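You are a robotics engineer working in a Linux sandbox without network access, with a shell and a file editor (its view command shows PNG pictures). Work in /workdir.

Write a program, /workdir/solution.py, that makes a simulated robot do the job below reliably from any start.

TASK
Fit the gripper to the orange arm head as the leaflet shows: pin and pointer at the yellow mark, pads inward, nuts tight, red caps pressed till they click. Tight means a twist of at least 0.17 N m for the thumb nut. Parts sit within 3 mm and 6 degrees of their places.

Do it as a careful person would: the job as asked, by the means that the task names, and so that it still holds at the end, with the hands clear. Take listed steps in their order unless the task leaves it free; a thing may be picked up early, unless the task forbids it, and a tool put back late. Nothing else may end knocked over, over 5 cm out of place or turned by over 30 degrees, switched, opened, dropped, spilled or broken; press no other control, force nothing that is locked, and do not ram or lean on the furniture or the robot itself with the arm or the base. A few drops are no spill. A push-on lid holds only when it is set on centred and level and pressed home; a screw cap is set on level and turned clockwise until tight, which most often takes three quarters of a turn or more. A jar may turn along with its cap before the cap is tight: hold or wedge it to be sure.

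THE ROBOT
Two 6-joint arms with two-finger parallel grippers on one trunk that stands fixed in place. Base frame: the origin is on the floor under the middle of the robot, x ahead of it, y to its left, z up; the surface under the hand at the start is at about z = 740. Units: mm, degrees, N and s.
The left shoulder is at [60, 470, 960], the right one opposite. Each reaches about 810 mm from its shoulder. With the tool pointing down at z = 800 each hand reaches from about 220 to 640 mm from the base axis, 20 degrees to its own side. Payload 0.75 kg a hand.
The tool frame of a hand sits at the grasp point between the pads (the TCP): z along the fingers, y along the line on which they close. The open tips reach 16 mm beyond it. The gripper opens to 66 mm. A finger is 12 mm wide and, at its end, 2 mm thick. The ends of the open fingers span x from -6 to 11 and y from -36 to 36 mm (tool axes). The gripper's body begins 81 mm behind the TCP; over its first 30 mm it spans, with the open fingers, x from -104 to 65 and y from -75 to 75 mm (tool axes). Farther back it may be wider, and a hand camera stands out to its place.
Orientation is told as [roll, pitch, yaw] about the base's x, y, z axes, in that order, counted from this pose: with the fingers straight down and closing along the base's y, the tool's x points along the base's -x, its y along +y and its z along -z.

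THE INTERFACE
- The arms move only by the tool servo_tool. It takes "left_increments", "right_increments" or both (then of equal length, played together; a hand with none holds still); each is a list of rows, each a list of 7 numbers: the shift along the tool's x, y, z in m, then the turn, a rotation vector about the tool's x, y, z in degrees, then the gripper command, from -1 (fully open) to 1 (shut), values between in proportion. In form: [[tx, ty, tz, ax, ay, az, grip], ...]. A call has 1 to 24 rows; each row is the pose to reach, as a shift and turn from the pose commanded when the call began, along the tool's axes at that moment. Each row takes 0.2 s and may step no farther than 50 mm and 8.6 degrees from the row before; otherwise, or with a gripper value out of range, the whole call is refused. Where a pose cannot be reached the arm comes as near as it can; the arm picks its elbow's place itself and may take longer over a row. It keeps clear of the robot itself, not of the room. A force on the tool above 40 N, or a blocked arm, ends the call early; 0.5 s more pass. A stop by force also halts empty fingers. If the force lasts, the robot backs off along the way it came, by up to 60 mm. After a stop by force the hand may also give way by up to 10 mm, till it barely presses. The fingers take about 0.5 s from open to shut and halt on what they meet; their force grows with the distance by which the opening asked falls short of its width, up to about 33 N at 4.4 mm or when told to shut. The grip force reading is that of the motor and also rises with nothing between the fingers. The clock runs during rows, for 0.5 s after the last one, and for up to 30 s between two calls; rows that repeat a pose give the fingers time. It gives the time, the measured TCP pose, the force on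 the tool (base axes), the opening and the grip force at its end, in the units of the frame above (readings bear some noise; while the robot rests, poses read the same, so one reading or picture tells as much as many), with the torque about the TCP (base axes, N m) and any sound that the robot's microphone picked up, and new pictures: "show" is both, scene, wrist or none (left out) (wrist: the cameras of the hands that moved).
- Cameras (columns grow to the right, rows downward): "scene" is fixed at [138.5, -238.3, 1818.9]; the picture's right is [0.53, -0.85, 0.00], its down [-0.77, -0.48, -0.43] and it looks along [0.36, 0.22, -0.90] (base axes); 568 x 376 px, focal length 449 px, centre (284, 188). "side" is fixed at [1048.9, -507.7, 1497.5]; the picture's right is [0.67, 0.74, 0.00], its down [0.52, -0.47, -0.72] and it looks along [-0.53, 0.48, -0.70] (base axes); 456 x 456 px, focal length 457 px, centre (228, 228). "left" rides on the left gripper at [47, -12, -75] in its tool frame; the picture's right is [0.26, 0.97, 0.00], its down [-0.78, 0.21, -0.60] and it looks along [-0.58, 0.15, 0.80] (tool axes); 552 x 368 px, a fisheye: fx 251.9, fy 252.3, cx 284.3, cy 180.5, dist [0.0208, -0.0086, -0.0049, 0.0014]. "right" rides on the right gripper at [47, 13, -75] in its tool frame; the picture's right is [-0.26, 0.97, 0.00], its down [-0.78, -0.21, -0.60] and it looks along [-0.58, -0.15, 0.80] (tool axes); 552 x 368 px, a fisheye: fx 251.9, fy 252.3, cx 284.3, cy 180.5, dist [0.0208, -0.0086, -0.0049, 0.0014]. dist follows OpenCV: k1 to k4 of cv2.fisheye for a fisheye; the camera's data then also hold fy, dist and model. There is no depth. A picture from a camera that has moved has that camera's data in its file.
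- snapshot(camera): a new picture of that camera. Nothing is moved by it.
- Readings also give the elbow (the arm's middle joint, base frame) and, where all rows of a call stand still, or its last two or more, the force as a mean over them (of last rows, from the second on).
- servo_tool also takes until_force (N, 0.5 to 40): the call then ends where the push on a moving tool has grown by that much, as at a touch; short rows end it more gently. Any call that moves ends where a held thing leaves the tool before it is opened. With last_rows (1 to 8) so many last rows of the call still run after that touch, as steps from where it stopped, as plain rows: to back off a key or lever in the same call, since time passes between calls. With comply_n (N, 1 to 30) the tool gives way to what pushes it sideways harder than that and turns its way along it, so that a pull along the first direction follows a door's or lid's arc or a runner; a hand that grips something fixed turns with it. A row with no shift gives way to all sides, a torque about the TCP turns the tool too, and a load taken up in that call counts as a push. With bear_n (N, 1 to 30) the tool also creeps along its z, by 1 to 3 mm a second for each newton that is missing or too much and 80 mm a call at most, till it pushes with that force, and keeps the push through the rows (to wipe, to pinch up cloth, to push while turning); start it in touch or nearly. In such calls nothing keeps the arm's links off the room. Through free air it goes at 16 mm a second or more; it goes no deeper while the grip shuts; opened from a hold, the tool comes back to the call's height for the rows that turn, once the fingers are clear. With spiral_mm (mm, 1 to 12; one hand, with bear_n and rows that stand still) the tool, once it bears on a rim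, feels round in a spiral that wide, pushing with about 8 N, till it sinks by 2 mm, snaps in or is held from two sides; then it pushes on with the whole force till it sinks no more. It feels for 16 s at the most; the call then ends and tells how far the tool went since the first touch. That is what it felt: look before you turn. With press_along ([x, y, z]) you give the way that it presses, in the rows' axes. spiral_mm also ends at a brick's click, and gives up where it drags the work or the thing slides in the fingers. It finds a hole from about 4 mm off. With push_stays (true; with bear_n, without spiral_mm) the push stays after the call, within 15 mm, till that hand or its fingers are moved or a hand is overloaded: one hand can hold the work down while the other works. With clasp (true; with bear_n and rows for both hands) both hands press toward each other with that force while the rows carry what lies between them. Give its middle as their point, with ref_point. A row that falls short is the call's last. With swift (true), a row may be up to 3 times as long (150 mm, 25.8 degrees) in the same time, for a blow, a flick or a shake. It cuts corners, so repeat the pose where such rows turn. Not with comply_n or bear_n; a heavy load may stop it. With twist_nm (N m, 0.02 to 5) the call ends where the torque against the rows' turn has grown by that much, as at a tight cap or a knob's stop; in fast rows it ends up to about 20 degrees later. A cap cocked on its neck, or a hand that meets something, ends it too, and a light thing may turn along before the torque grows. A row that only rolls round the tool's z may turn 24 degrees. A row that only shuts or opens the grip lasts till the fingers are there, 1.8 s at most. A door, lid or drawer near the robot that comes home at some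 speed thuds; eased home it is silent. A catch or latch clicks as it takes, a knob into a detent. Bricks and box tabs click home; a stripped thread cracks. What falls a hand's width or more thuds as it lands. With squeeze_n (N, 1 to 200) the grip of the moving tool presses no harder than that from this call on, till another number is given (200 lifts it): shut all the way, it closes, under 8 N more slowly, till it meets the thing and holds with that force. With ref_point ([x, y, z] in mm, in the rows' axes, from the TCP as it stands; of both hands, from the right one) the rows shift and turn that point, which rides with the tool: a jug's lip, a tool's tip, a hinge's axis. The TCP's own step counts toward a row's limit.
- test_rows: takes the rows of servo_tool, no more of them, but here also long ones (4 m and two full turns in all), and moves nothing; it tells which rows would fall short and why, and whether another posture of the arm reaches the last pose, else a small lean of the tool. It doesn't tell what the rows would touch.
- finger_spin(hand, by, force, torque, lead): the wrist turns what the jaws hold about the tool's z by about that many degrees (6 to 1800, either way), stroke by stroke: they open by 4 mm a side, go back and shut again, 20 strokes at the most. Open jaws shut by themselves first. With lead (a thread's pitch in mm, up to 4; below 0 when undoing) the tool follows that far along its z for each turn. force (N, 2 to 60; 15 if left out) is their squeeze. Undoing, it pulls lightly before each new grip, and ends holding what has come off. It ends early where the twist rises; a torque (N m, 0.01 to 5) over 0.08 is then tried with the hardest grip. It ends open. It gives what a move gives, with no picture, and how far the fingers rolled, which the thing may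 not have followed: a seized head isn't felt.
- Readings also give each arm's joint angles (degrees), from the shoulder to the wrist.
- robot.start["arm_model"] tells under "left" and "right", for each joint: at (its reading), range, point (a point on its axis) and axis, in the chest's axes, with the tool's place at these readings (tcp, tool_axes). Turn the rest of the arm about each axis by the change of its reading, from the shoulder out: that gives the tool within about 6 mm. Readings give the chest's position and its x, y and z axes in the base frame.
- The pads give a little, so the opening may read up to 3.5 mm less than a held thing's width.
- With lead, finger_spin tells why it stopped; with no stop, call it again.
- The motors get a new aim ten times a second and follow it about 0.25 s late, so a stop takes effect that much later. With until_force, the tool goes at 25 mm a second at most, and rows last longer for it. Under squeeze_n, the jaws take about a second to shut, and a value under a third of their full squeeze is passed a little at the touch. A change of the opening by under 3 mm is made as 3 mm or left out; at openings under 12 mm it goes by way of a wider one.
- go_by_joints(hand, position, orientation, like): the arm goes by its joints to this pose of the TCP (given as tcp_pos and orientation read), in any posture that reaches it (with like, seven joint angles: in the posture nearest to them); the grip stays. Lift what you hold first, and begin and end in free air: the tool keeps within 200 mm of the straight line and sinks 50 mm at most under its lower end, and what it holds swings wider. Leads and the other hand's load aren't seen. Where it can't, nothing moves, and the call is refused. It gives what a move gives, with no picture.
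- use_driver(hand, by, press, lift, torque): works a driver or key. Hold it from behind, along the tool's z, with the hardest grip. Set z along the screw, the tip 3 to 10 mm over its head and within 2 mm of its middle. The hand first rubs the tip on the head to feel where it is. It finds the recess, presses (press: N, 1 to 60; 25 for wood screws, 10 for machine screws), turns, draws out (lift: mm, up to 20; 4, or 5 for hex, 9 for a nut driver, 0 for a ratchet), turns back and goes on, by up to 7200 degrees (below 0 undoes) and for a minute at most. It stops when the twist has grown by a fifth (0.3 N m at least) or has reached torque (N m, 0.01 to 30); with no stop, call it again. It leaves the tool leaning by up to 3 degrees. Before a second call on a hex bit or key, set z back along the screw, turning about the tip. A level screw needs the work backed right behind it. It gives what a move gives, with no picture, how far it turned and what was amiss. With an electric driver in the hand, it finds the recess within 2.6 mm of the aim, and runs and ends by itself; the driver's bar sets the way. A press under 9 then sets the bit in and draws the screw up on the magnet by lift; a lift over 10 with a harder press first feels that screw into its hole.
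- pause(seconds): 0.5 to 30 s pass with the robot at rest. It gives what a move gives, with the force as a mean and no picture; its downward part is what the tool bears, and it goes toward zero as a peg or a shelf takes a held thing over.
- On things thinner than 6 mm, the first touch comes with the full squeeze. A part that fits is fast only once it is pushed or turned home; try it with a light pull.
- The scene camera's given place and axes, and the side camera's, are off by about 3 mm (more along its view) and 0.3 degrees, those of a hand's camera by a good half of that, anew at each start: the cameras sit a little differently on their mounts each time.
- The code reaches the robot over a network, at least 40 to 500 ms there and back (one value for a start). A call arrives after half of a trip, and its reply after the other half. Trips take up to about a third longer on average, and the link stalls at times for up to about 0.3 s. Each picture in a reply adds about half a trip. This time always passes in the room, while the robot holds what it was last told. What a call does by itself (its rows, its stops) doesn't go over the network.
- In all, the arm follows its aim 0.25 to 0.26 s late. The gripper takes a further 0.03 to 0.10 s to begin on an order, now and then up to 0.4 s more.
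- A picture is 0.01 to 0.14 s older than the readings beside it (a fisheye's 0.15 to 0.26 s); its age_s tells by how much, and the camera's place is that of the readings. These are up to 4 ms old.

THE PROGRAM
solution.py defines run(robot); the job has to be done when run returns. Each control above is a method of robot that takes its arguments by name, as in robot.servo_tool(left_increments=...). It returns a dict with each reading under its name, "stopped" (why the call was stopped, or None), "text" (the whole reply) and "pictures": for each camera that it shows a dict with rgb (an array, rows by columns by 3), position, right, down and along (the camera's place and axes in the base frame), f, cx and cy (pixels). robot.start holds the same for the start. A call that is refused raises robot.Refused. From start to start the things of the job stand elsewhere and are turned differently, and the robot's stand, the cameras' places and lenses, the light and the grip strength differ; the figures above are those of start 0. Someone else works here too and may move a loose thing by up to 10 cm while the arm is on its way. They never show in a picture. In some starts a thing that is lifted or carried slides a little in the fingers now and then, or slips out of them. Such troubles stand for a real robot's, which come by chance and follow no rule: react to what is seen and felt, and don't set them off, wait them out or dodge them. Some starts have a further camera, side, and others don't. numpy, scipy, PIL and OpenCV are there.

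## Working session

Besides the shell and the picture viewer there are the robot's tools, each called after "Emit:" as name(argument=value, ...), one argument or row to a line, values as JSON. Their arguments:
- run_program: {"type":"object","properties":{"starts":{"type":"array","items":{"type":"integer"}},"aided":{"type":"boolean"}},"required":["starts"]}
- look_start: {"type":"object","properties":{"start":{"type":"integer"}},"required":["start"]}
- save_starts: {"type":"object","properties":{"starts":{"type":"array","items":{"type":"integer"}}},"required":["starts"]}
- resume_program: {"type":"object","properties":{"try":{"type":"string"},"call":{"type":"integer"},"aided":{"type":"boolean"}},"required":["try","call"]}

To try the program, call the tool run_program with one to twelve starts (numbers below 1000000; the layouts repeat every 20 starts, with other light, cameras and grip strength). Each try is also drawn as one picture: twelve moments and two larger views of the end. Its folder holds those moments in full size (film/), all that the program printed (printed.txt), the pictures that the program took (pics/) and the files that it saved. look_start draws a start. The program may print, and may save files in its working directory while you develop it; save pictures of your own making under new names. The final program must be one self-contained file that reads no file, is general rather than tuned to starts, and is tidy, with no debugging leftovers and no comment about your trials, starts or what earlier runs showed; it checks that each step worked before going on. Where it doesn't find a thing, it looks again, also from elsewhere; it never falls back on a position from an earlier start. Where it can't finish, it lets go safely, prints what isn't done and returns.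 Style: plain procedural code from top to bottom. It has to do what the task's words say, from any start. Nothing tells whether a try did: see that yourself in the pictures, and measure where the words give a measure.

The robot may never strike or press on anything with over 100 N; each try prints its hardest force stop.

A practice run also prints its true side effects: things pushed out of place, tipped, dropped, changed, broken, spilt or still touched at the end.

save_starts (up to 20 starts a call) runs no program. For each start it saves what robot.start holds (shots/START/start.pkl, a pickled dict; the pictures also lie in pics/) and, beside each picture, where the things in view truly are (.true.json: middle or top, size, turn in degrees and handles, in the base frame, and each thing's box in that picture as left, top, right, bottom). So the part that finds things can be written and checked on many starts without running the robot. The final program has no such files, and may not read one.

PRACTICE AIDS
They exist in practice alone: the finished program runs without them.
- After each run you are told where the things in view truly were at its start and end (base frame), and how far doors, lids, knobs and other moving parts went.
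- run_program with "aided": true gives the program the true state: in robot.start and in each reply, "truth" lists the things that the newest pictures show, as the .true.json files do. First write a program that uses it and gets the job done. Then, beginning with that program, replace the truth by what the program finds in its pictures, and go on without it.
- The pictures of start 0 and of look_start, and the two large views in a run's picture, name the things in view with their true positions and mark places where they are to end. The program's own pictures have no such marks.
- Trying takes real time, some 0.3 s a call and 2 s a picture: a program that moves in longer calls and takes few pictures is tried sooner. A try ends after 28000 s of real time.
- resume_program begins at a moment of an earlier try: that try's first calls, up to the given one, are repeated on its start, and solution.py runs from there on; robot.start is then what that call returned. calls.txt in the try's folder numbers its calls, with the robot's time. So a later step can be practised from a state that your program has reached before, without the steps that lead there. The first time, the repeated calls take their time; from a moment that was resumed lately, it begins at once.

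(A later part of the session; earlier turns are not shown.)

```bash
cd /workdir && cat src/d_motion.py
```

```text
# ---------------------------------------------------------------- what is known

world = {}  # the robot, its last readings, the head's pose, and the things on the table and on the head
arms = {}  # for each hand: its last command, its calibration, how its joints trail, and what it holds


def ask(control, **arguments):
    reply = getattr(world["robot"], control)(**arguments)
    if "left_tcp_pos" in reply:
        world["reading"] = reply
    for sound in re.findall("snap|click|pop", str(reply.get("heard", ""))):
        world["clicked"] = sound != "pop"
    return reply


def reading(hand, name):
    return np.array(world["reading"][f"{hand}_{name}"], float)


def read_pose(hand):
    T = pose(reading(hand, "tcp_pos"))
    T[:3, :3] = Rotation.from_euler("xyz", reading(hand, "orientation"), degrees=True).as_matrix()
    return T @ DOWN


def read_joints(hand):
    """The joint readings, sharpened with the finer reading of the tool's pose."""
    q = np.delete(reading(hand, "joint angles"), 2)
    J = jacobian(hand, q)
    return q + np.linalg.solve(J.T @ J + 0.5 * np.eye(6), J.T @ difference(read_pose(hand), forward(hand, q)))


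def joints(hand):
    return read_joints(hand) + arms[hand]["offsets"]


def tool(hand):
    return forward(hand, joints(hand))


def head_model():
    """The head with the parts fitted so far, in its own frame."""
    return HEAD + [s for kind, seat in world["fitted"] for s in placed(MODELS[kind], seat)]


def head_solids():
    return [] if world["head"] is None else placed(head_model(), world["head"])


def obstacles(*but):
    parts = [part for part in world["loose"] if not any(part is other for other in but)]
    return head_solids() + [dict(s, margin=3) for part in parts for s in solids_of(part["kind"], part["pose"])] + [ROBOT_STAND]


def look(camera):
    """A new view from the scene camera or from a hand's camera."""
    picture = ask("snapshot", camera=camera)["pictures"][camera]
    table = table_colour(picture["rgb"])
    if table is not None:
        world["greens"].setdefault(camera, []).append(table)
    greens = world["greens"].get(camera, [np.array([117.0, 150, 122])])
    view = make_view(picture, camera_pose(picture), np.median(greens, 0))
    if camera in HANDS:
        view.update(joints=read_joints(camera), tool=tool(camera), pose=tool(camera) @ arms[camera]["mount"],
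                    jaws=jaw_solids(reading(camera, "grip_width")))
    return view


# ---------------------------------------------------------------- keeping clear

def filled(corners, spacing):
    """Points along a closed outline."""
    return np.concatenate([np.linspace(a, b, int(norm(b - a) / spacing) + 1, endpoint=False)
                           for a, b in zip(corners, np.roll(corners, -1, 0))])


def box_points(x0, x1, y0, y1, z0, z1, spacing=14):
    axes = [np.linspace(a, b, int((b - a) / spacing) + 2) for a, b in ((x0, x1), (y0, y1), (z0, z1))]
    grid = np.stack(np.meshgrid(*axes), -1).reshape(-1, 3)
    return grid[((grid == grid.min(0)) | (grid == grid.max(0))).any(1)]


JAW_POINTS = np.concatenate([filled(jaw_corners([np.interp(-z, -JAW[:, 0], column) for column in JAW.T], 0, 1), 4 - z / 12)
                             for z in (15.5, 12, 8, 4, 0, -4, -9, -14, -20, -26, -32, -38, -46, -52, -58, -68, -80)])
PALM_POINTS = np.concatenate([box_points(-24, 24, -75, 75, -111, -81), box_points(38, 66, -25, 25, -96, -70, 10),
                              box_points(-105, -55, -28, 28, -145, -100), box_points(-34, 34, -34, 34, -235, -125, 40)])
HAND_CORNERS = np.array([[0.6, 0, 15.5, 1], [9.9, 0, 15.5, 1], [68, 0, -67, 1], [-109, 0, -95, 1]])  # lowest when it leans


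def hand_points(openings, load=None):
    """Points on the hand at one or more openings and on what it holds, in the tool frame, and the room that each should keep."""
    jaw = np.concatenate([JAW_POINTS + [0, opening / 2, 0] for opening in np.atleast_1d(openings)])
    points = np.concatenate([jaw, jaw * [1, -1, 1], PALM_POINTS])
    room = 0.06 * np.maximum(norm(points[:, [0, 2]] - TIP[[0, 2], 3], axis=1) - 40, 0)
    outline = carried(load["pose"], OUTLINES[load["kind"]]) if load else np.zeros((0, 3))
    return np.r_[points, outline], np.r_[room, np.zeros(len(outline))]


def clearance(T, shape, solids):
    """The least room left between the hand's shape at this pose and the table, the walls or the solids."""
    points, room = carried(T, shape[0]), shape[1]
    near = within(solids, points.min(0) - 30, points.max(0) + 30)
    walls = [np.maximum(on_map(grid, points), points[:, 2] - top) - 4 for top, grid in world["walls"]]
    return (np.minimum.reduce([distances(near, points), points[:, 2] - TABLE_Z, *walls]) - room).min()


def strain(hand, T):
    """How awkward this tool pose, or each of a stack of poses, is for the arm; infinite where it is out of reach."""
    stretch, q = norm(wrist_reach(hand, T), axis=-1), backward(hand, T)
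    roll, bend, spin = q.T[3:]
    fine = (210 < stretch) & (stretch < 599) & ((JOINT_LOW < q) & (q < JOINT_HIGH)).all(-1) & (bend > 16) & (abs(roll) < 125)
    cost = (np.maximum(stretch - 560, 0) / 26) ** 2 + (np.maximum(40 - bend, 0) / 16) ** 2 + (roll / 90) ** 2 + (spin / 200) ** 2
    return np.where(fine, cost, np.inf)


def within_reach(hand, T, stretch=600.5):
    """The pose, drawn in towards the shoulder where it lies too far out."""
    d = wrist_reach(hand, T)
    share = min(np.sqrt(max(stretch ** 2 - d[2] ** 2, 0)) / np.hypot(d[0], d[1]), 1)
    return pose((share - 1) * d * [1, 1, 0]) @ T


def straight(hand, start, goal, step):
    """Joint angles along the straight way from one tool pose to another."""
    way = difference(goal @ TIP, start @ TIP)
    count = int(max(norm(way[:3]) / step, norm(way[3:]) * 4 / step)) + 1
    poses = [pose((start @ TIP)[:3, 3] + share * way[:3], share * way[3:]) @ pose(turn=twist(start)[3:]) @ inv(TIP)
             for share in np.arange(1, count + 1) / count]
    return [backward(hand, within_reach(hand, T)) for T in poses]


def swing(hand, start, end, step):
    """Joint angles along the even way from one posture to another."""
    poses = [forward(hand, q) for q in np.linspace(start, end, 9)]
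    ways = np.array([difference(b, a) for a, b in zip(poses, poses[1:])])
    count = int(max(8 * norm(ways[:, :3], axis=1).max(), 40 * norm(ways[:, 3:], axis=1).max(), 5 * abs(end - start).max()) / step) + 1
    return list(np.linspace(start, end, count + 1)[1:])


def route(hand, goal):
    """A way to the goal that keeps clear of everything: up, across and down again, no higher than it has to."""
    arm, start, solids = arms[hand], tool(hand), obstacles()
    shape, step = hand_points(reading(hand, "grip_width"), arm["load"]), 24 if arm["load"] else 34
    ends = np.array([start[:3, 3], goal[:3, 3]])
    least = min(clearance(T, shape, solids) for T in (start, goal))
    best = (-np.inf, None)
    for level in range(int(ends[:, 2].min()), 1180, 30):
        up, over = (within_reach(hand, raised(T, max(level - T[2, 3], 0))) for T in (start, goal))
        path = straight(hand, start, up, step * 0.6)
        path += swing(hand, path[-1], backward(hand, over), step) + straight(hand, over, goal, step * 0.6)
        spare = np.inf
        for q in [q for a, b in zip([path[0]] + path, path) for q in ((a + b) / 2, b)]:
            T = forward(hand, q)
            wanted = min(22, least - 1 + 0.35 * norm(ends[:, :2] - T[:2, 3], axis=1).min())
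            spare = min(spare, clearance(T, shape, solids) - wanted, (q - JOINT_LOW).min() + 2, (JOINT_HIGH - q).min() + 2)
            if spare < best[0]:
                break
        if spare >= 0:
            return path
        best = max(best, (spare, path), key=lambda option: option[0])
    if best[0] < -6:
        raise Trouble(f"the {hand} hand has no clear way")
    return best[1]


# ---------------------------------------------------------------- moving
# Each joint sags under its load and, by friction, stops short of its command; the commands allow for both. Rows count
# from the commanded pose, which is not told, so it is reckoned anew after each free move.

WEIGHT = dict(plate=0.25, body=1.3)  # as a share of an arm link's
STIFFNESS = np.array([2.4, 3.5, 2.4, 0.5, 0.5, 0.5])  # N m for a degree


def trail(hand, q):
    """For each joint in this posture: how far it sags beyond its command, and how far friction holds it back."""
    frames, load = links(hand, q), arms[hand]["load"]
    points = np.array([F[:3, 3] for F in frames])
    masses = ((1, (points[1] + points[2]) / 2, 2), (1, (points[2] + points[3]) / 2, 3), (1.2, (3 * points[5] + points[6]) / 4, 6),
              (WEIGHT.get(load["kind"], 0) if load else 0, points[6], 6))
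    lever = -sum(mass * jacobian(hand, q, point)[2] * (np.arange(6) < count) for mass, point, count in masses)
    return lever * [0, 0.066, 0.07, 0.4, 0.3, 0], abs(lever) * [0, 0.028, 0.012, 0, 0, 0] + [0.31, 0.17, 0.34, 0.05, 0.08, 0.18]


def send(hand, poses, **options):
    """Command these poses of the tool, one for each row. Gives the last reply."""
    arm, steps = arms[hand], []
    for T in poses:
        last = steps[-1] if steps else arm["sent"]
        way = twist(inv(last) @ T)
        count = int(max(norm(way[:3]) / 48, norm(way[3:]) / 8.3)) + 1
        steps += [last @ pose(way[:3] * i / count, way[3:] * i / count) for i in range(1, count + 1)]
    for first in range(0, len(steps), 24):
        batch = steps[first:first + 24]
        rows = [[*(twist(inv(arm["sent"]) @ T) * [1e-3, 1e-3, 1e-3, 1, 1, 1]).tolist(), 1 - arm["opening"] / 33] for T in batch]
        reply = ask("servo_tool", **{f"{hand}_increments": rows}, **options)
        arm["sent"] = batch[-1]
        if reply["stopped"]:
            arm["sent"] = read_pose(hand)
            break
        if "out of reach" in reply["text"]:
            arm["sent"] = forward(hand, read_joints(hand) - trail(hand, joints(hand))[0])
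            return dict(reply, stopped="out of reach")
    return reply


def follow(hand, path, free=True, push=0.0, **options):
    """Take the joints along this path, which is free if it ends in free air, with a downward push (N) for all or each row."""
    arm, here, way, commands = arms[hand], joints(hand), np.zeros(6), []
    for q, force in zip(path, np.broadcast_to(push, len(path))):
        moves = abs(q - here) > 0.025
        way, here = np.where(moves, np.sign(q - here), way), np.where(moves, q, here)
        sag, friction = trail(hand, q)
        torques = -force * np.degrees(jacobian(hand, q, (forward(hand, q) @ TIP)[:3, 3])[2]) / 1000
        commands.append(q - arm["offsets"] - sag + way * friction + torques / STIFFNESS)
    reply = send(hand, [forward(hand, q) for q in commands], **options)
    if free and not reply["stopped"]:
        miss = joints(hand) - path[-1]
        chance = np.clip(miss, -0.5, 0.5) * [0.2, 0.2, 0.2, 0.5, 0.5, 0.5] * abs(way) + np.clip(miss, -friction, friction) * (way == 0)
        arm["sent"] = forward(hand, commands[-1] + miss - chance)
    return reply


def glide(hand, goal, step=8.0, **options):
    return follow(hand, straight(hand, tool(hand), goal, step), **options)


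def travel(hand, goal):
    for other in HANDS:
        if other != hand and norm(goal[:3, 3] - rest_pose(hand)[:3, 3]) > 1:
            park(other)
    reply = follow(hand, route(hand, goal))
    if reply["stopped"]:
        raise Trouble(f"the {hand} arm was stopped: {reply['stopped']}")


def settle(hand, goal, point=TIP, within=0.8, tries=4):
    """Bring a point of the tool to where it lies at the goal; its height matters least. Gives the miss that is left."""
    weight = np.array([1, 1, 0.3, 1, 1, 1])
    for attempt in range(tries + 1):
        q = joints(hand)
        now = forward(hand, q) @ point
        miss = difference(goal @ point, now) * weight
        if attempt == tries or max(norm(miss[:3]), norm(miss[3:])) < within:
            return norm(miss[:3])
        J = jacobian(hand, q, now[:3, 3]) * weight[:, None]
        step = np.linalg.solve(J.T @ J + 0.1 * np.eye(6), J.T @ miss)
        follow(hand, [q + step / 2, q + step])


def grip(hand, opening, rows=3, **options):
    """Open or shut the fingers while the arm rests."""
    arms[hand]["opening"] = float(np.clip(opening, 0, 66))
    return send(hand, [arms[hand]["sent"]] * rows, **options)


def vantages(hand, kind, T, distance, solids):
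    """Tool poses from which this hand's camera sees a part at this pose well, best first and well apart."""
    middle, outline = middle_of(kind, T), carried(T, OUTLINES[kind]) + [0, 0, 1]
    heading, shape, options, chosen = np.degrees(np.arctan2(*(middle - shoulder(hand))[1::-1])), hand_points(66), [], []
    for yaw, lean, more in itertools.product(range(-75, 76, 25), (-30, -10, 10, 25, 40, 55), (0, 30, 70)):
        stand = tool_at(middle, heading + yaw, lean) @ pose((0.25 * (distance + more), 0, -distance - more))
        if np.isfinite(strain(hand, stand)) and clearance(stand, shape, solids) > 15:
            eye = (stand @ arms[hand]["mount"])[:3, 3]
            hidden = (cast(solids, eye, outline - eye)[0] < 1).mean()
            options.append((0.4 * strain(hand, stand) + 8 * hidden + more / 40 + (lean / 50) ** 2, stand, eye))
    for _, stand, eye in sorted(options, key=lambda option: option[0]):
        if all(norm(eye - other) > 90 for _, other in chosen):
            chosen.append((stand, eye))
    return [stand for stand, _ in chosen]


def look_from(hand, stand):
    travel(hand, stand)
    grip(hand, 66, 2)
    return look(hand)


def rest_pose(hand):
    return tool_at((100, 225 * SIDE[hand], 1030), -80 * SIDE[hand])


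def take_over(hand):
    """Go to the rest pose by the joints; from then on the commanded pose is known."""
    T = rest_pose(hand)
    ask("go_by_joints", hand=hand, position=T[:3, 3].tolist(),
        orientation=Rotation.from_matrix((T @ DOWN)[:3, :3]).as_euler("xyz", degrees=True).tolist())
    arms[hand]["sent"] = T


def park(hand):
    if norm(tool(hand)[:3, 3] - rest_pose(hand)[:3, 3]) > 60:
        travel(hand, rest_pose(hand))
        take_over(hand)


# ---------------------------------------------------------------- calibration
# The joints stand some degrees from where they are read. Pictures of the flange tell by how much.

def refine_calibration():
    """Fit the head's pose, the joints' offsets and the cameras' mounts to all sightings of the head."""
    def unpack(x):
        own = {hand: (y[:6], arms[hand]["given mount"] @ pose(y[6:9], y[9:])) for hand, y in zip(HANDS, x[4:].reshape(2, 12))}
        return upright(*x[:4]), own

    def misses(x):
        head, own = unpack(x)
        seen = [weight @ twist(inv(head) @ forward(hand, q + own[hand][0]) @ own[hand][1] @ T)
                for hand, q, T, weight in world["sightings"]]
        return np.r_[np.concatenate(seen), (x - world["first guess"]) / spread]

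    spread = np.r_[7, 7, 1, 0.4, np.tile([1, 1, 1, 4, 4, 4, 1.2, 1.2, 1.2, 0.2, 0.2, 0.2], 2)]
    world["calibration"] = least_squares(misses, world["calibration"], loss="soft_l1", f_scale=2, x_scale=spread, max_nfev=12).x
    world["head"], own = unpack(world["calibration"])
    for hand in HANDS:
        arms[hand]["offsets"], arms[hand]["mount"] = own[hand]


def sight_head(hand, view, rough):
    """Measure the head in this view and add that to the calibration. Tells whether it was seen well."""
    model, T = head_model(), world["head"]
    axis = pose(view["pose"][:3, 3]) @ pose(turn=twist(view["tool"])[3:])
    turns = (-6, -3, 0, 3, 6) if rough else (0,)
    T = max((match_colours(view, model, axis @ pose(turn=(0, 0, turn)) @ inv(axis) @ T, 54 if rough else 24, ground=None)
             for turn in turns), key=lambda match: match[0])[1]
    starts = [T @ pose(turn=(0, 0, turn)) for turn in (0, -3, 3)] + [world["head"]]
    T = max((fit_edges(view, model, T, (10, 10, 10, 4, 4, 4), (8, 6, 4, 3, 2, 1.5)) for T in starts), key=lambda fit: fit[0])[1]
    found, T, information = fit_edges(view, model, T, (10, 10, 10, 4, 4, 4), (2, 1.5, 1, 1))
    if found < 0.6:
        return False
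    doubt = 4 * inv(information + 1e-4 * np.eye(6)) + np.diag([0.25, 0.25, 0.25, 0.05, 0.05, 0.05]) ** 2
    world["sightings"].append((hand, view["joints"], inv(view["pose"]) @ T, np.linalg.cholesky(inv(doubt)).T))
    refine_calibration()
    return True


def calibrate(hand):
    """Look at the flange from several postures that differ as much as possible."""
    centre, solids, shape = world["head"][:3, 3], obstacles(), hand_points(66)
    heading = np.degrees(np.arctan2(*(centre - shoulder(hand))[1::-1]))
    stands = [(yaw, lean, back) for yaw in (0, -35, 35, -65, 65) for lean in (25, 10, 35, -10) for back in (125, 85)]
    poses = [tool_at(centre, heading + yaw, lean) @ pose((-22, 0, -back)) for yaw, lean, back in stands]
    poses = [within_reach(hand, T, 585) for T in poses if norm(within_reach(hand, T, 585)[:3, 3] - T[:3, 3]) < 50]
    poses = [T for T in poses if strain(hand, T) < 4.5 and clearance(T, shape, solids) > 22]
    tried, good = [], 0
    while good < 5 and len(tried) < min(len(poses), 12):
        aim = max(poses, key=lambda T: min(norm(backward(hand, T) - q) for q in tried)) if good else poses[len(tried)]
        tried.append(backward(hand, aim))
        good += sight_head(hand, look_from(hand, within_reach(hand, raised(aim, 0 if good else 20))), rough=good < 2)
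    if good < 3:
        raise Trouble(f"the {hand} hand's camera does not see the flange well")
```

```bash
cd /workdir && cat src/e_plan.py && cat exp/tail.py
```

```text
# ---------------------------------------------------------------- keeping track of the loose parts
# A loose part has a kind, a pose, and the ground that it rests on (None: it is stuck in its seat).

# The steps of the leaflet: each part and its seat on the head.
STEPS = [("pin", upright(0, -PIN_Y, -14.5)), ("ring", upright(0, 0, -13.5)), ("plate", upright(0, 0, 0, -90)),
         ("body", upright(0, 0, 12, -90)), ("washer", upright(0, -STUD_Y, 20)), ("washer", upright(0, STUD_Y, 20)),
         ("nut", upright(0, -STUD_Y, 29)), ("nut", upright(0, STUD_Y, 29)),
         ("finger", upright(POST_X, 0, 59.5, -90)), ("finger", upright(-POST_X, 0, 59.5, 90)),
         ("cap", upright(POST_X, 0, 71.7)), ("cap", upright(-POST_X, 0, 71.7))]


def kinds_left():
    return [kind for kind, _ in STEPS[len(world["fitted"]):]]


def known(kind):
    return [part for part in world["loose"] if part["kind"] == kind]


def missing(kind):
    return kinds_left().count(kind) - len(known(kind))


def overlap(a, b):
    return distances(solids_of(b["kind"], b["pose"]), middle_of(a["kind"], a["pose"])[None] * [1, 1, 0])[0] < 8


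def note_parts(view):
    """Bring the list of loose parts up to date with this view."""
    head, eye, kinds = head_solids(), view["pose"][:3, 3], sorted(set(kinds_left()))
    area = (world["walls"][0][1] > 6) & (world["table"] > 4) & (np.hypot(MAP_X - eye[0], MAP_Y - eye[1]) < 450)
    parts = find_parts(view, kinds, head, area)
    for kind in world["fallen"].intersection(kinds):
        parts += find_fallen(view, kind, obstacles(*known(kind)), area)
    for part in world["loose"]:
        kind, T, ground = part["kind"], part["pose"], part["ground"]
        if not ground or norm(T[:3, 3] - eye) > 420 or share_shown(view, kind, T, obstacles(part)) < 0.7:
            parts.append(dict(part, fresh=not ground))
        elif match_colours(view, model_of(kind, T), T, 12, head, ground)[0] > 0.45:
            parts.append(dict(part, fresh=True, sure=0.8 * part["sure"]))
    world["loose"] = kept = []
    for part in sorted(parts, key=lambda part: -part["sure"]):
        if missing(part["kind"]) and part["sure"] > 0.25 and not any(overlap(part, p) or overlap(p, part) for p in kept):
            kept.append(part)


def overview(hand, variant):
    """Views of the table on this hand's side, from places that differ with the variant."""
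    y, yaw = ((250, 0), (130, -25), (370, 15), (60, -50))[variant % 4]
    views = []
    for x, lean in ((260, 0), (390, 0), (500, 5)):
        T = within_reach(hand, tool_at((x - 15 * (variant % 3), y * SIDE[hand], 985), yaw * SIDE[hand], lean), 590)
        if np.isfinite(strain(hand, T)):
            views.append(look_from(hand, T))
    return views


def search(kind, count, rounds):
    """Look over the table, from ever new places, till so many parts of this kind are known."""
    for attempt in range(rounds):
        if len(known(kind)) >= count:
            return
        if attempt == 2:
            world["fallen"].add(kind)
        world["searches"] += 1
        for view in overview(HANDS[world["searches"] % 2], world["searches"] // 2):
            note_parts(view)


def recover(hand, kind):
    """Look for a part that has dropped: below the hand, then round the head, then all over the table."""
    world["fallen"].add(kind)
    below = upright(*(tool(hand) @ TIP)[:2, 3], TABLE_Z)
    places = [world["head"]] if distances(head_solids(), below[None, :3, 3])[0] < 0 else [below, world["head"]]
    for place in places:
        for stand in vantages(hand, kind, place, 130, obstacles())[:3]:
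            if missing(kind):
                note_parts(look_from(hand, stand))
    search(kind, kinds_left().count(kind), 4)


# ---------------------------------------------------------------- choosing a hand and a grip
# The flange lies at the edge of the arms' reach, so the tool mostly has to lean. A part that no hand can both take and
# fit is first set down in a better place, and one that has fallen over is stood up by the same means.

# Where the fingertips go on each part: x, y, the height from above and from below, the tool's turns, the part's width,
# and how far the tool may lean against the part's upright.
HOLDS = {"pin": [(0, 0, 15.3, 9.7, (0,), 12, 90)], "ring": [(0, 0, 14.8, 9.2, (0,), 28, 90)],
         "plate": [(0, 0, 2, 2, (0, 180), 50, 54)],
         "body": [(0, 0, 20, 20, (90, 270), 40, 54), (29, 0, 1.5, 1.5, (0, 180), 32, 54), (-29, 0, 1.5, 1.5, (0, 180), 32, 54)],
         "washer": [(0, 0, 1.5, 1.5, (0,), 22, 54)], "nut": [(0, 0, 11, 22, (0,), 24, 180)],
         "finger": [(0, -19.6, 33, 33, (90, 270), 24, 180), (0, -21.6, 35, 45, (0, 180), 12.7, 90)],
         "cap": [(0, 0, 6, 13, (0,), 18, 180)]}
MOST_LEAN = dict.fromkeys(MODELS, 55) | dict(finger=91, cap=91)  # a cap behind its finger is only reached from the side

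# How far above its seat each part first meets what takes it.
DEPTH = dict(pin=14.5, ring=13.5, plate=37, body=25, washer=17, nut=8, finger=21, cap=9.5)
HOVER = 7.0
FIRST_TURN = 40  # a nut is turned this far before the fingers first let go of it


def grasps(kind):
    """All ways to hold a part, each with the tool's pose in the part's frame."""
    ways = []
    for x, y, low, high, yaws, width, most in HOLDS[kind]:
        for yaw, lean in itertools.product(yaws, range(-min(most, 174), most + 1, 6)):
            height = np.interp(abs(lean), (0, 50, 130, 180), (low, low + 3.8, high - 3.8, high))
            beyond = 4 * np.sign(lean) * (55 < abs(lean) < 125)
            ways.append(dict(tool=upright(x, y, height, yaw) @ tool_at((beyond, 0, 0), 0, lean), width=width, lean=lean,
                             effort=abs(x) / 10))
    return ways


def symmetries(kind):
    """The turns about its own axes that leave a part as it is."""
    turns = [pose(turn=(0, 0, turn)) for turn in (range(0, 360, 5) if kind in ROUND else (0,))]
    flip = pose(2 * MIDDLES[kind], (0, 180, 0))
    return np.array(turns + [T @ flip for T in turns if kind in REVERSIBLE])


GRASPS, SYMMETRIES = ({kind: table(kind) for kind in MODELS} for table in (grasps, symmetries))


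def gap(grasp, ground):
    """How far the fingers open round a part that rests on this ground, or in its seat."""
    return min(grasp["width"] + (16 if ground == "table" else 11 if ground else 7 if grasp["lean"] < 55 else -1), 66)


def stands_at(hand, kind, place, ways):
    """For each of these grasps: the tool poses that hold a part at this place, and how awkward each is for the arm."""
    T = place["pose"]
    stands = (T @ SYMMETRIES[kind]) @ np.array([grasp["tool"] for grasp in ways])[:, None]
    lean = np.degrees(np.arctan2(-stands[..., 2, 0], -stands[..., 2, 2]))
    fine = (abs(stands[..., 2, 1]) < 0.07) & (abs(lean) < MOST_LEAN[kind])
    fine[fine] = (stands[fine][:, 2] @ HAND_CORNERS.T).min(1) > TABLE_Z
    if place["ground"]:
        onward, weight, blind = pose((0, 0, 40)), 0.5, 0
    else:
        onward = T @ pose((0, 0, DEPTH[kind] + HOVER), (0, 0, -FIRST_TURN * (kind == "nut"))) @ inv(T)
        weight, blind = 1, (np.minimum(lean[fine], 0) / 20) ** 2
    costs = np.full(fine.shape, np.inf)
    costs[fine] = weight * (strain(hand, stands[fine]) + strain(hand, onward @ stands[fine])) + (lean[fine] / 45) ** 2 + blind
    return stands, costs


def best_stand(hand, kind, place, grasp, solids):
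    """The cost of holding a part at this place with this grasp, clear of the solids, and the tool's best pose for that."""
    (stands,), (costs,) = stands_at(hand, kind, place, [grasp])
    shape, best = hand_points([gap(grasp, place["ground"]), grasp["width"] - 3]), (np.inf, None)
    for i in np.argsort(costs):
        if costs[i] >= best[0] - 0.05:
            break
        room = clearance(raised(stands[i], 6), shape, solids)
        cost = costs[i] + (max(6 - room, 0) / 2) ** 2
        if cost < best[0] and room > 0.2 and clearance(stands[i], shape, solids) > 0.2:
            best = (cost, stands[i])
    return best


def free_places(kind, rests, solids):
    """Places near the table's middle, and for a cap on the flange, where this part would rest clear of the others."""
    spots = np.array([(x, y, TABLE_Z) for x in range(270, 560, 20) for y in range(-400, 401, 20)], float)
    room = np.minimum.reduce([distances(solids, spots), on_map(world["walls"][0][1], spots), on_map(world["table"], spots) - 15])
    rank, chosen = np.hypot(spots[:, 0] - 330, spots[:, 1]) - 3 * np.minimum(room - SIZES[kind], 45), []
    for spot in spots[[i for i in np.argsort(rank) if room[i] > 0.85 * SIZES[kind] + 8]]:
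        if len(chosen) < 12 and all(norm(spot - other) > 70 for other in chosen):
            chosen.append(spot)
    places = [dict(pose=spun(kind, resting(kind, rest, spot), turn), ground="table")
              for spot in chosen for rest in rests for turn in ((0,) if spins_freely(kind, rest) else range(0, 360, 30))]
    if kind == "cap":
        places += [dict(pose=world["head"] @ upright(a * x, b * y, 0), ground="grey")
                   for a, b in itertools.product((1, -1), (1, -1)) for x, y in ((49, 44), (40, 52))]
    return places


def plan(part, seat):
    """The first move of the cheapest chain of moves that takes this part to its seat; its cost is infinite if there is none.

    The chain runs through a graph of places and of ways to hold the part. Its links are checked for room when first used.
    """
    kind, solids = part["kind"], obstacles(part)
    rests = [np.eye(4)] + (FALLEN[kind] if part["pose"][2, 2] < 0.9 else [])
    places = [part, dict(pose=world["head"] @ seat, ground=None)] + free_places(kind, rests, solids)
    ways, count, stands = list(itertools.product(HANDS, GRASPS[kind])), len(places), {}
    extra = np.add.outer([2 + world["detours"] + (place["pose"][2, 2] < 0.9) for place in places], [g["effort"] for _, g in ways])
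    extra[0] += [sum(2 * np.exp(-((grasp["lean"] - lean) / 10) ** 2) for used, lean in world["tried"] if used == hand) for hand, grasp in ways]
    costs = extra + [np.concatenate([stands_at(hand, kind, place, GRASPS[kind])[1].min(1) for hand in HANDS]) for place in places]
    rows, columns = np.nonzero(np.isfinite(costs))
    graph = csr_matrix((costs[rows, columns], (rows, count + columns)), (count + len(ways),) * 2)
    while True:
        totals, following = dijkstra(graph, directed=False, indices=1, return_predecessors=True)
        if not np.isfinite(totals[0]):
            return dict(cost=np.inf, hand=HANDS[int(part["pose"][1, 3] < 0)])
        chain = [0]
        while chain[-1] != 1:
            chain.append(following[chain[-1]])
        fresh = [(place, way - count) for place, way in map(sorted, zip(chain, chain[1:])) if (place, way - count) not in stands]
        if not fresh:
            way, target = chain[1] - count, chain[2]
            return dict(cost=totals[0], hand=ways[way][0], grasp=ways[way][1], start=stands[0, way], end=stands[target, way],
                        ground=places[target]["ground"])
        for place, way in fresh:
            cost, stands[place, way] = best_stand(ways[way][0], kind, places[place], ways[way][1], solids)
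            graph[place, count + way] = cost + extra[place, way]




# ======== development wrapper ========
import pickle as _pk, time as _tm, traceback as _tb, base64 as _b64, zlib as _zl
np.set_printoptions(precision=2,suppress=True,linewidth=200)
_D=dict(calls=[],fits=[],views=[],states=[],n=0,ev=[]); _T={}; _log=open('log.txt','w'); _print=print
def print(*a): _print(*a); _print(_D['n'],*a,file=_log,flush=True)
def _say(*a): _print(' %d'%_D['n'],*a,file=_log,flush=True)
_NAME={'centring ring':'ring','index pin':'pin','adaptor plate':'plate','gripper body':'body','thick washer':'washer','gripper finger':'finger','thumb nut':'nut','lock cap':'cap'}
_ask=ask
def ask(control,**k):
    r=_ask(control,**k); _D['n']+=1
    _D['calls'].append((control,k,{a:b for a,b in r.items() if a!='pictures'}))
    if 'out of reach' in r.get('text',''): _say('  [short]',r['text'][r['text'].index('out of reach')+45:].split('\n')[0][:130])
    if r.get('stopped'): _say('  [st]',r['stopped'][:110])
    if r.get('heard'): _say('  [heard]',r['heard'])
    return r
_look=look
def look(c):
    v=_look(c); v['id']=len(_D['views']); _D['views'].append(dict({k:x for k,x in v.items() if k not in('maps','smooth')},cam=c,call=_D['n'],green=np.median(world['greens'].get(c,[np.array([117.,150,122])]),0),truth=_D['calls'][-1][2].get('truth'),state=_pack())); return v
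def _pack(): return _pk.dumps(({k:v for k,v in world.items() if k not in('robot','reading','walls','table','sightings','greens')},arms))
def _state():
    w={k:v for k,v in world.items() if k not in('robot','reading')}; _D['states'].append((_D['n'],_zl.compress(_pk.dumps((w,arms)))))
def _restore(robot,blob):
    w,a=_pk.loads(_zl.decompress(_b64.b64decode(blob))); world.update(w,robot=robot,reading=robot.start,clicked=False); arms.update(a); _D['n']=_N0; _D['calls'].append(('start',{},{k:x for k,x in robot.start.items() if k!='pictures'}))
def _truth(kind=None):
    for c in _D['calls'][::-1]:
        if c[2].get('truth'): return [(_NAME[t['name']],t['centre'],t['yaw'],t['tilt'],t['foot_top_z'][0]) for t in c[2]['truth'] if t['name'] in _NAME and kind in (None,_NAME[t['name']])]
    return []
def _tr(kind,T):
    ts=_truth(kind)
    if not ts: return ''
    t=min(ts,key=lambda t:norm(np.array(t[1])-T[:3,3])); return 'TRUE %s y%d t%d'%(' '.join('%d'%x for x in t[1]),t[2],t[3])
def _guard(f,robot):
    try: f(robot)
    except Exception: print(_tb.format_exc()[-1200:])
    _pk.dump(_D,open('dev.pkl','wb')); print('calls',_D['n'],'views',len(_D['views']),'cpu %.0f'%_tm.process_time(),'time',world['reading']['time'],'settle',np.mean(_D.get('settles',[0]),0))
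def _f(x):
    if isinstance(x,np.ndarray) and x.shape==(4,4): return '<%.1f %.1f %.1f y%.1f t%.1f>'%(*x[:3,3],yaw_of(x),tilt_of(x))
    if isinstance(x,(tuple,list)): return ' '.join(map(_f,x))
    if isinstance(x,np.ndarray): return str(np.round(x,1))
    return '%.2f'%x if isinstance(x,float) else str(x)[:40]
def _trace(name,fmt):
    f=globals()[name]
    def g(*a,**k):
        r=f(*a,**k); t=fmt(r,*a)
        if t is not None: _say(name,t)
        return r
    globals()[name]=g
_fe=fit_edges
def fit_edges(*a,**k):
    r=_fe(*a,**k); _T.setdefault('f',[]).append(r[0]); return r
_trace('choose',lambda r,*a:'==== %s %s %s lean%d cost%.1f %s t%.0f'%(a[0],_f(r[0]['pose']),r[1]['hand'],r[1]['grasp']['lean'],r[1]['cost'],'RELAY'+_f(r[1]['end']@inv(r[1]['grasp']['tool'])) if r[1]['ground'] else '',world['reading']['time']))
_ml=measure_load
def measure_load(h,v):
    a=arms[h]['load']['pose']; _T['f']=[]; r=_ml(h,v); L=arms[h]['load']; T=v['tool']@L['pose']
    _say('load v%d f%.2f (tight %.2f wide %.2f)'%(v['id'],r,_T['f'][0],max(_T['f'][1:])),_f(twist(inv(TIP)@L['pose']@inv(a)@TIP)),'w%.1f'%reading(h,'grip_width'),'t%.1f'%tilt_of(T),_tr(L['kind'],T)); return r
_trace('measure_head',lambda r,v,seat,*a:'f%.2f '%_T['f'][-1]+_f(difference(r@seat,world['head']@seat)))
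_lw=lower
_trace('lower',lambda r,h,p,z,*a:'%.1f %s -> %.1f xy%s'%(z,a,r,_f((inv(p)@tool(h)@arms[h]['load']['pose'])[:2,3])))
_mc=match_colours
def match_colours(*a,**k):
    r=_mc(*a,**k); _T.setdefault('c',[]).append(r[0]); _T['c']=_T['c'][-20:]; return r
_lo=locate
def locate(v,k,near,heights=(0,)):
    r=_lo(v,k,near,heights); n=len(heights); _say('locate v%d %.2f '%(v['id'],r[0])+_f(twist(inv(near)@r[1])[:3]),'e',np.round(_T['f'][-n:][:4],2),'c',np.round(_T['c'][-n:][:4],2),_tr(k,r[2]@r[1])); return r
_trace('enter',lambda r,h,p:str(r)+' '+_tr(arms[h]['load']['kind'],p))
_trace('start_thread',lambda r,h,p:str(r))
_trace('turn',lambda r,h,p,a,*b:'%d Mz%.2f w%.1f %s'%(a,r,reading(h,'grip_width'),_tr('nut',p)))
_trace('longest_stroke',lambda r,h,p:'%s %d lean %d'%(h,8*len(r[0])-8,r[1]))
_trace('sight_head',lambda r,h,v:'%s %s f%.2f'%(h,r,_T['f'][-1])+_f(world['head']))
_trace('tell_rest',lambda r,vs,k,*a:_f(r)+_tr(k,r[1]) if len(vs)>1 else None)
_trace('find_head',lambda r,*a:_f(r))
_trace('note_parts',lambda r,v:'v%d '%v['id']+' '.join('%s%.2f(%d,%d%s)'%(p['kind'][:2],p['sure'],*p['pose'][:2,3],'' if p['pose'][2,2]>.9 and p['ground']=='table' else ' t%d %s'%(tilt_of(p['pose']),p['ground'])) for p in world['loose'] if p.get('fresh')))
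_mp=measure_part
def measure_part(v,k,T,o,g='table'):
    r=_mp(v,k,T,o,g)
    if _sys._getframe(1).f_code.co_name in('take','set_down'): _say('part v%d %.2f'%(v['id'],r[0]),_f(difference(r[1],T)),_tr(k,T))
    return r
import sys as _sys
def _txt(r): return ' | '.join(l for l in r['text'].split('\n') if not l.startswith(('left_','right_','time','chest','left joints','right joints','stopped')))[:300].replace('tool went since the first touch','')
def _q(h,i):
    w=world['reading']; world['reading']=[c[2] for c in _D['calls'] if 'left_tcp_pos' in c[2]][i]; q=read_joints(h); world['reading']=w; return q
_se=settle
def settle(h,g,*a,**k):
    n=_D['n']; r=_se(h,g,*a,**k); _D.setdefault('settles',[]).append((_D['n']-n,r)); return r
_fp=fit_part
def fit_part(kind,seat): _state(); _fp(kind,seat)
_run=run
def run(robot): _guard(_run,robot)
```

```bash
cd /workdir && cat src/b_shapes.py && cat mk2.py && cat dv.py
```

```text
# ---------------------------------------------------------------- shapes
# A model is a list of convex solids. Each has a colour for its top and one for its sides (None: no sure colour), and
# tells which of its edges show in a picture: t(op), b(ottom), v(ertical), and f(ar) for an end that faces away.

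COLOURS = ("table", "grey", "dark", "yellow", "red", "orange", "blue", "hole", "lit", "shade")


def slab(outline, z0, z1, top=None, side=None, edges="tbv"):
    corners = np.array(outline, float)
    along = np.roll(corners, -1, 0) - corners
    out = np.c_[along[:, 1], -along[:, 0]] / norm(along, axis=1)[:, None]
    planes = np.r_[np.c_[out, np.zeros(len(out)), -(out * corners).sum(1)], [[0, 0, -1, z0], [0, 0, 1, -z1]]]
    centre = corners.mean(0)
    return dict(corners=corners, planes=planes, centre=centre, radius=norm(corners - centre, axis=1).max(),
                z=(z0, z1), colours=(side, top), edges=edges)


def block(x0, x1, y0, y1, z0, z1, *looks):
    return slab([(x0, y0), (x1, y0), (x1, y1), (x0, y1)], z0, z1, *looks)


def strip(length, width, corner, z0, z1, *looks):
    x, y = length / 2, width / 2
    half = [(x, corner - y), (x, y - corner), (x - corner, y), (corner - x, y)]
    return slab(half + [(-a, -b) for a, b in half], z0, z1, *looks)


def rod(x, y, radius, z0, z1, top=None, side=None, edges="tbv"):
    return dict(centre=np.array([x, y], float), radius=radius, z=(z0, z1), colours=(side, top), edges=edges)


def spot(x, y, radius, z, colour=None):
    return rod(x, y, radius, z - 0.01, z + 0.03 - radius / 1000, colour, None, "t")


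def spot_below(radius, z):
    return rod(0, 0, radius, z - 0.03, z, None, None, "b")


def placed(model, T):
    """The model as it stands upright at this pose."""
    flat, solids = upright(*T[:3, 3], yaw_of(T)), []
    for s in model:
        rest = (s["z"][0] + T[2, 3], s["z"][1] + T[2, 3], s["colours"][1], s["colours"][0], s["edges"])
        if "corners" in s:
            solids.append(slab(s["corners"] @ flat[:2, :2].T + flat[:2, 3], *rest))
        else:
            solids.append(rod(*(flat[:2, :2] @ s["centre"] + flat[:2, 3]), s["radius"], *rest))
    return solids


TABLE_Z, FLANGE_Z = 740.0, 840.0
GROUNDS = dict(table=TABLE_Z, dark=750.0, orange=816.0, grey=FLANGE_Z, blue=852.0)  # where a part may rest, by colour
STUD_Y, PIN_Y, POST_X = 60.0, 35.0, 43.3
ROBOT_STAND = dict(block(-300, 160, -640, 640, 0, 835), margin=12)

# The head's origin is the middle of the flange's face; the yellow mark lies towards -y.
HEAD = [block(-107, 170, -108, 108, -100, -90, "dark", None, ""), rod(0, 0, 90, -90, -22, "orange", "orange", ""),
        block(60, 140, -66, 66, -90, -24, "orange", "orange", ""), block(140, 168, -25, 25, -90, -35, None, None, ""),
        rod(0, 0, 76, -22, 0, "grey", None, "t"), spot(0, 0, 14.6, 0),
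        block(-12.6, 12.6, -98.7, -75, -19, -3, "yellow", "yellow"), block(-12.6, 12.6, 75, 98.7, -19, -3, "blue", "blue"),
        spot(0, -PIN_Y, 11.4, 0, "yellow"), spot(0, -PIN_Y, 7.2, 0), spot(0, PIN_Y, 11.4, 0, "blue"), spot(0, PIN_Y, 7.2, 0),
        rod(0, -STUD_Y, 4, 0, 37, None, None, "tbv"), rod(0, STUD_Y, 4, 0, 37, None, None, "tbv")]

# A part's origin is the middle of its underside. The plate's pin hole and the body's pointer lie towards +x, the
# finger's pad towards -y.
CARRIAGE = [block(-15, 15, -24, 14.7, 42.2, 47.5, "grey"), block(-5, 5, -5, 5, 47.5, 58.5, "grey"),
            rod(0, 0, 3.6, 58.5, 68.4, None, None, "tv")]
MODELS = {
    "pin": [rod(0, 0, 6, 1.2, 23.8, "dark", "dark", "fv"), rod(0, 0, 5, 23.8, 25, None, "dark", "t"),
            rod(0, 0, 5, 0, 1.2, None, None, "b")],
    "ring": [rod(0, 0, 14, 1.2, 24, "yellow", "yellow"), spot(0, 0, 9, 24.4, "hole"), spot_below(9, 0.8)],
    "plate": [strip(147.6, 50, 8, 0, 12, "blue", "blue"), spot(0, 0, 15.3, 12), spot(PIN_Y, 0, 7.4, 12, "hole"),
              spot(STUD_Y, 0, 5.3, 12, "hole"), spot(-STUD_Y, 0, 5.3, 12, "hole")],
    "body": [block(-20, 20, -62, 62, 0.5, 42.2, "dark", "dark"), strip(148, 32, 6.4, 0, 8, "grey"),
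             slab([(74, -9.4), (86.5, 0), (74, 9.4)], 0, 8, "yellow", "yellow"),
             block(-8, 8, -19.3, 19.3, 42, 42.6, "grey", None, "t"), block(-14, 14, -68, -62, 6, 18, None, None, ""),
             spot(STUD_Y, 0, 4.8, 8), spot(-STUD_Y, 0, 4.8, 8)]
    + placed(CARRIAGE, upright(0, POST_X, 0)) + placed(CARRIAGE, upright(0, -POST_X, 0, 180)),
    "washer": [rod(0, 0, 11, 0.5, 8.5, "grey"), spot(0, 0, 4.5, 8.9, "hole")],
    "nut": [rod(0, 0, 12.15, 10.2, 24.2, "lit", "yellow"), rod(0, 0, 9, 0, 10.2, None, None, "bv"), spot_below(4.3, 0)],
    "finger": [block(-12, 12, -15.3, 12, 0, 12, "grey"), block(-12, 12, -24, -15.3, 0, 54.8, "grey"),
               block(-10, 10, -28, -24, 27, 53, "dark", "dark"), block(-5.5, 5.5, -5.5, 5.5, -0.03, 12.03, "hole", "hole", "tb")],
    "cap": [rod(0, 0, 9, 0, 14.5, "red", "red"), rod(0, 0, 6, 14.5, 17, "red", "red", "t"), spot_below(4.2, 0),
            rod(0, 0, 2.8, -0.06, 0, None, "shade", ""), rod(0, 0, 2.6, 17, 17.03, "lit", None, "")],
}
ROUND = ("pin", "ring", "washer", "nut", "cap")
REVERSIBLE = ("pin", "ring")  # the same either way up

# The ways in which a part that has fallen may lie, besides upright.
FALLEN = {"pin": [pose((0, 0, 6), (0, 90, 0))], "ring": [pose((0, 0, 14), (0, 90, 0))],
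          "nut": [pose((0, 0, 12), (0, 90, 0)), pose((0, 0, 24), (0, 180, 0))],
          "cap": [pose((0, 0, 9), (0, 90, 0)), pose((0, 0, 17), (0, 180, 0))],
          "finger": [pose((0, 0, 12), (0, 90, 0)), pose((0, 0, 12), (0, -90, 0)), pose((0, 0, 23.7), (81.6, 0, 0)),
                     pose((0, 0, 16.6), (-122.5, 0, 0))]}
FALLEN_MODELS = dict(MODELS, nut=[dict(s, colours=("yellow", "yellow")) for s in MODELS["nut"][:2]] + MODELS["nut"][2:])

# One of the robot's fingers, as sections along the tool's z: z, x from, x to, and how far its inner and outer faces
# stand outside the opening.
JAW = np.array([[15.5, 0.6, 9.9, 0, 1.5], [0, -5, 12.9, 1.6, 7.1], [-20, -12.5, 16.6, 3.8, 17], [-38, -19.6, 20.1, 5.8, 25],
                [-46, -24, 30, 6.7, 26], [-58, -27, 31, 8, 27], [-62, -27, 18, 8, 27], [-84, -20, 18, 8, 27]])


def jaw_corners(section, opening, side):
    z, x0, x1, inner, outer = section
    return np.array([[x, side * (opening / 2 + y), z] for x, y in ((x0, inner), (x1, inner), (x1, outer), (x0, outer))])


def jaw_solids(opening):
    """Both fingers in the tool frame, a little oversize, as what they hide in a hand camera's picture."""
    hulls = [ConvexHull(np.concatenate([jaw_corners(s, opening, side) for s in part]))
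             for side in (1, -1) for part in (JAW[:4], JAW[3:7], JAW[6:])]
    return [dict(planes=hull.equations - [0, 0, 0, 0.9]) for hull in hulls]


def extent(model):
    """The middle of a model and the radius of a ball round it."""
    low = np.min([np.r_[s["corners"].min(0) if "corners" in s else s["centre"] - s["radius"], s["z"][0]] for s in model], 0)
    high = np.max([np.r_[s["corners"].max(0) if "corners" in s else s["centre"] + s["radius"], s["z"][1]] for s in model], 0)
    return (low + high) / 2, np.hypot((high - low)[:2].max(), high[2] - low[2]) / 2


def within(model, low, high):
    """The solids that may reach into the box between these corners."""
    return [s for s in model if s["z"][1] > low[2] and low[0] - s["radius"] < s["centre"][0] < high[0] + s["radius"]
            and low[1] - s["radius"] < s["centre"][1] < high[1] + s["radius"]]


def cast(model, origin, rays):
    """For each ray: how far it goes before it meets the model, and the index of the colour there (-1: none sure)."""
    nearest, colour = np.full(len(rays), np.inf), np.full(len(rays), -1)
    rays = np.where(abs(rays) < 1e-9, 1e-9, rays)
    for s in model:
        if "planes" in s:
            slope = s["planes"][:, :3] @ rays.T
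            t = -(s["planes"] @ np.r_[origin, 1])[:, None] / slope
            enter, leave = np.where(slope < 0, t, 0).max(0), np.where(slope > 0, t, np.inf).min(0)
        else:
            d, a = origin[:2] - s["centre"], rays[:, 0] ** 2 + rays[:, 1] ** 2
            mid = -(rays[:, :2] @ d) / a
            half = np.sqrt(np.maximum(mid ** 2 - (d @ d - s["radius"] ** 2) / a, 0))
            t = (np.array(s["z"])[:, None] - origin[2]) / rays[:, 2]
            enter, leave = np.maximum(np.maximum(mid - half, t.min(0)), 0), np.minimum(mid + half, t.max(0))
        hit = (enter < leave) & (enter < nearest)
        nearest[hit] = enter[hit]
        if "colours" in s:
            side, top = (COLOURS.index(c) if c else -1 for c in s["colours"])
            colour[hit] = np.where(origin[2] + enter[hit] * rays[hit, 2] > s["z"][1] - 1e-3, top, side)
    return nearest, colour


def edge_points(model, eye, spacing):
    """Points along the model's edges as seen from the eye, and the edges' directions there."""
    points, directions, lines = [], [], []
    for s in model:
        z0, z1 = s["z"]
        levels = [z for flag, z, far in (("b", z0, eye[2] > z0), ("t", z1, eye[2] < z1))
                  if flag in s["edges"] or far and "f" in s["edges"]]
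        if "corners" in s:
            posts = s["corners"]
            lines += [((*a, z), (*b, z)) for z in levels for a, b in zip(posts, np.roll(posts, -1, 0))]
        else:
            count = max(12, int(2 * np.pi * s["radius"] / spacing))
            angles = np.arange(count) * 2 * np.pi / count
            out = np.c_[np.cos(angles), np.sin(angles)]
            for z in levels:
                points.append(np.c_[s["centre"] + s["radius"] * out, np.full(count, z)])
                directions.append(np.c_[-out[:, 1], out[:, 0], np.zeros(count)])
            d = eye[:2] - s["centre"]
            grazing = np.arctan2(d[1], d[0]) + np.arccos(min(1, s["radius"] / norm(d))) * np.array([1, -1])
            posts = s["centre"] + s["radius"] * np.c_[np.cos(grazing), np.sin(grazing)]
        if "v" in s["edges"]:
            lines += [((*a, z0), (*a, z1)) for a in posts]
    for a, b in np.array(lines):
        count = max(2, int(norm(b - a) / spacing))
        points.append(a + np.outer((np.arange(count) + 0.7) / (count + 0.4), b - a))
        directions.append(np.tile((b - a) / norm(b - a), (count, 1)))
    return np.concatenate(points), np.concatenate(directions)


OUTLINES = {kind: edge_points([dict(s, edges="tbv") for s in model], np.array([1e3, 0, 0]), 8)[0] for kind, model in MODELS.items()}
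MIDDLES = {kind: extent(model)[0] * [0, 1, 1] for kind, model in MODELS.items()}
SIZES = {kind: extent(model)[1] for kind, model in MODELS.items()}


def model_of(kind, T):
    return MODELS[kind] if T[2, 2] > 0.9 else FALLEN_MODELS[kind]


def middle_of(kind, T):
    return carried(T, MIDDLES[kind])


def spun(kind, T, angle):
    """The pose of a part after a turn about the vertical through its middle."""
    pivot = pose(middle_of(kind, T))
    return pivot @ pose(turn=(0, 0, angle)) @ inv(pivot) @ T


def resting(kind, rest, place):
    """The pose of a part that rests in this way with its middle over this place."""
    return pose(place - middle_of(kind, rest) * [1, 1, 0]) @ rest


def spins_freely(kind, T):
    return kind in ROUND and abs(T[2, 2]) > 0.9


def solids_of(kind, T):
    """The room that a part takes up at this pose."""
    if T[2, 2] > 0.98:
        return placed(MODELS[kind], T)
    points = carried(T, OUTLINES[kind])
    return [slab(points[ConvexHull(points[:, :2]).vertices, :2], points[:, 2].min(), points[:, 2].max())]


def distances(model, points):
    """How far each point stays outside the model's solids, taken as columns that reach down to the table."""
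    least = np.full(len(points), np.inf)
    for s in model:
        if "planes" in s:
            beside = (s["planes"][:-2, :2] @ points[:, :2].T + s["planes"][:-2, 3:]).max(0)
        else:
            beside = norm(points[:, :2] - s["centre"], axis=1) - s["radius"]
        least = np.minimum(least, np.maximum(beside, points[:, 2] - s["z"][1]) - s.get("margin", 0))
    return least


import sys,pickle,zlib,base64,glob
D=pickle.load(open(glob.glob(f'/workdir/runs/{int(sys.argv[1]):03d}_start{sys.argv[2]}/dev.pkl')[0],'rb'))
v=D['views'][int(sys.argv[3])]; w,a=pickle.loads(zlib.decompress(D['states'][0][1])); w2,a=pickle.loads(v['state']); w.update(w2); w.setdefault('fallen',set())
for p in w['loose']: p.setdefault('ground','table')
print('call',v['call'])
open('/workdir/exp/blob.py','w').write('_BLOB=%r; _N0=%d\n'%(base64.b64encode(zlib.compress(pickle.dumps((w,a)))).decode(),v['call']))
exec(open('/workdir/lib.py').read())
import zlib,pickle,glob,sys,time
from mont import mont
np.set_printoptions(precision=2,suppress=True,linewidth=200)
NAME={'centring ring':'ring','index pin':'pin','adaptor plate':'plate','gripper body':'body','thick washer':'washer','gripper finger':'finger','thumb nut':'nut','lock cap':'cap'}
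def tpose(t):
    k=NAME[t['name']]; return k,upright(*t['centre'][:2],t['foot_top_z'][0],t['yaw'])@pose({'body':(-6,0,0),'finger':(0,8,0)}.get(k,(0,0,0)))
def load(run,s=None): return pickle.load(open(glob.glob(f'/workdir/runs/{run:03d}_start{"*" if s is None else s}/dev.pkl')[0],'rb'))
def getview(D,i):
    v=D['views'][i]; w=make_view(v['lens'],v['pose'],v['green']); w.update({k:x for k,x in v.items()}); return w
def draw(v,model,T,others=(),im=None,s=1,col=(255,0,255),o=(0,0),sp=3):
    eye=carried(inv(T),v['pose'][:3,3]); P,_=edge_points(model,eye,sp*norm(eye)/v['lens']['f']); R=P-eye
    ok=(cast(model,eye,R)[0]>1-.5/norm(R,axis=1))&shown(v,carried(T,P),others); uv=pixels_of(v,carried(T,P[ok]))
    if im is not None:
        for u in (uv-o+.5)*s-.5: cv2.circle(im,tuple((u*16).astype(int)),14 if s<2 else 18,col,-1,cv2.LINE_AA,4)
    return uv
def overlay(v,items,size=440,pad=20,txt=''):
    uv=np.concatenate([draw(v,*it) for it in items]); H,W=v['smooth'].shape[:2]
    if len(uv)==0 or pad>300: lo,hi=np.zeros(2,int),np.array([W,H])
    else: lo=np.maximum(uv.min(0)-pad,0).astype(int); hi=np.minimum(uv.max(0)+pad,(W,H)).astype(int)
    s=size/(hi-lo).max(); im=cv2.resize(np.clip(v['lens']['rgb'][lo[1]:hi[1],lo[0]:hi[0]]*(np.array([117,150,122])/v['green']),0,255).astype(np.uint8)[...,::-1],None,fx=s,fy=s,interpolation=cv2.INTER_CUBIC)
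    for it,c in zip(items,[(255,0,255),(255,255,0),(0,255,255)]*9): draw(v,*it[:2],it[2] if len(it)>2 else (),im,s,c,lo)
    if v['jaws']: im=im[::-1,::-1].copy()
    cv2.putText(im,txt,(3,14),0,.5,(0,0,0),3); cv2.putText(im,txt,(3,14),0,.5,(255,255,255),1); return im
def state(D,i=-1):
    b=D['states'][i][1]; w,a=pickle.loads(b if b[:1]==b'\x80' else zlib.decompress(b)); world.update(w); arms.update(a)
def vstate(D,i):
    w,a=pickle.loads(D['views'][i]['state']); world.update(w); arms.update(a); return getview(D,i)
```

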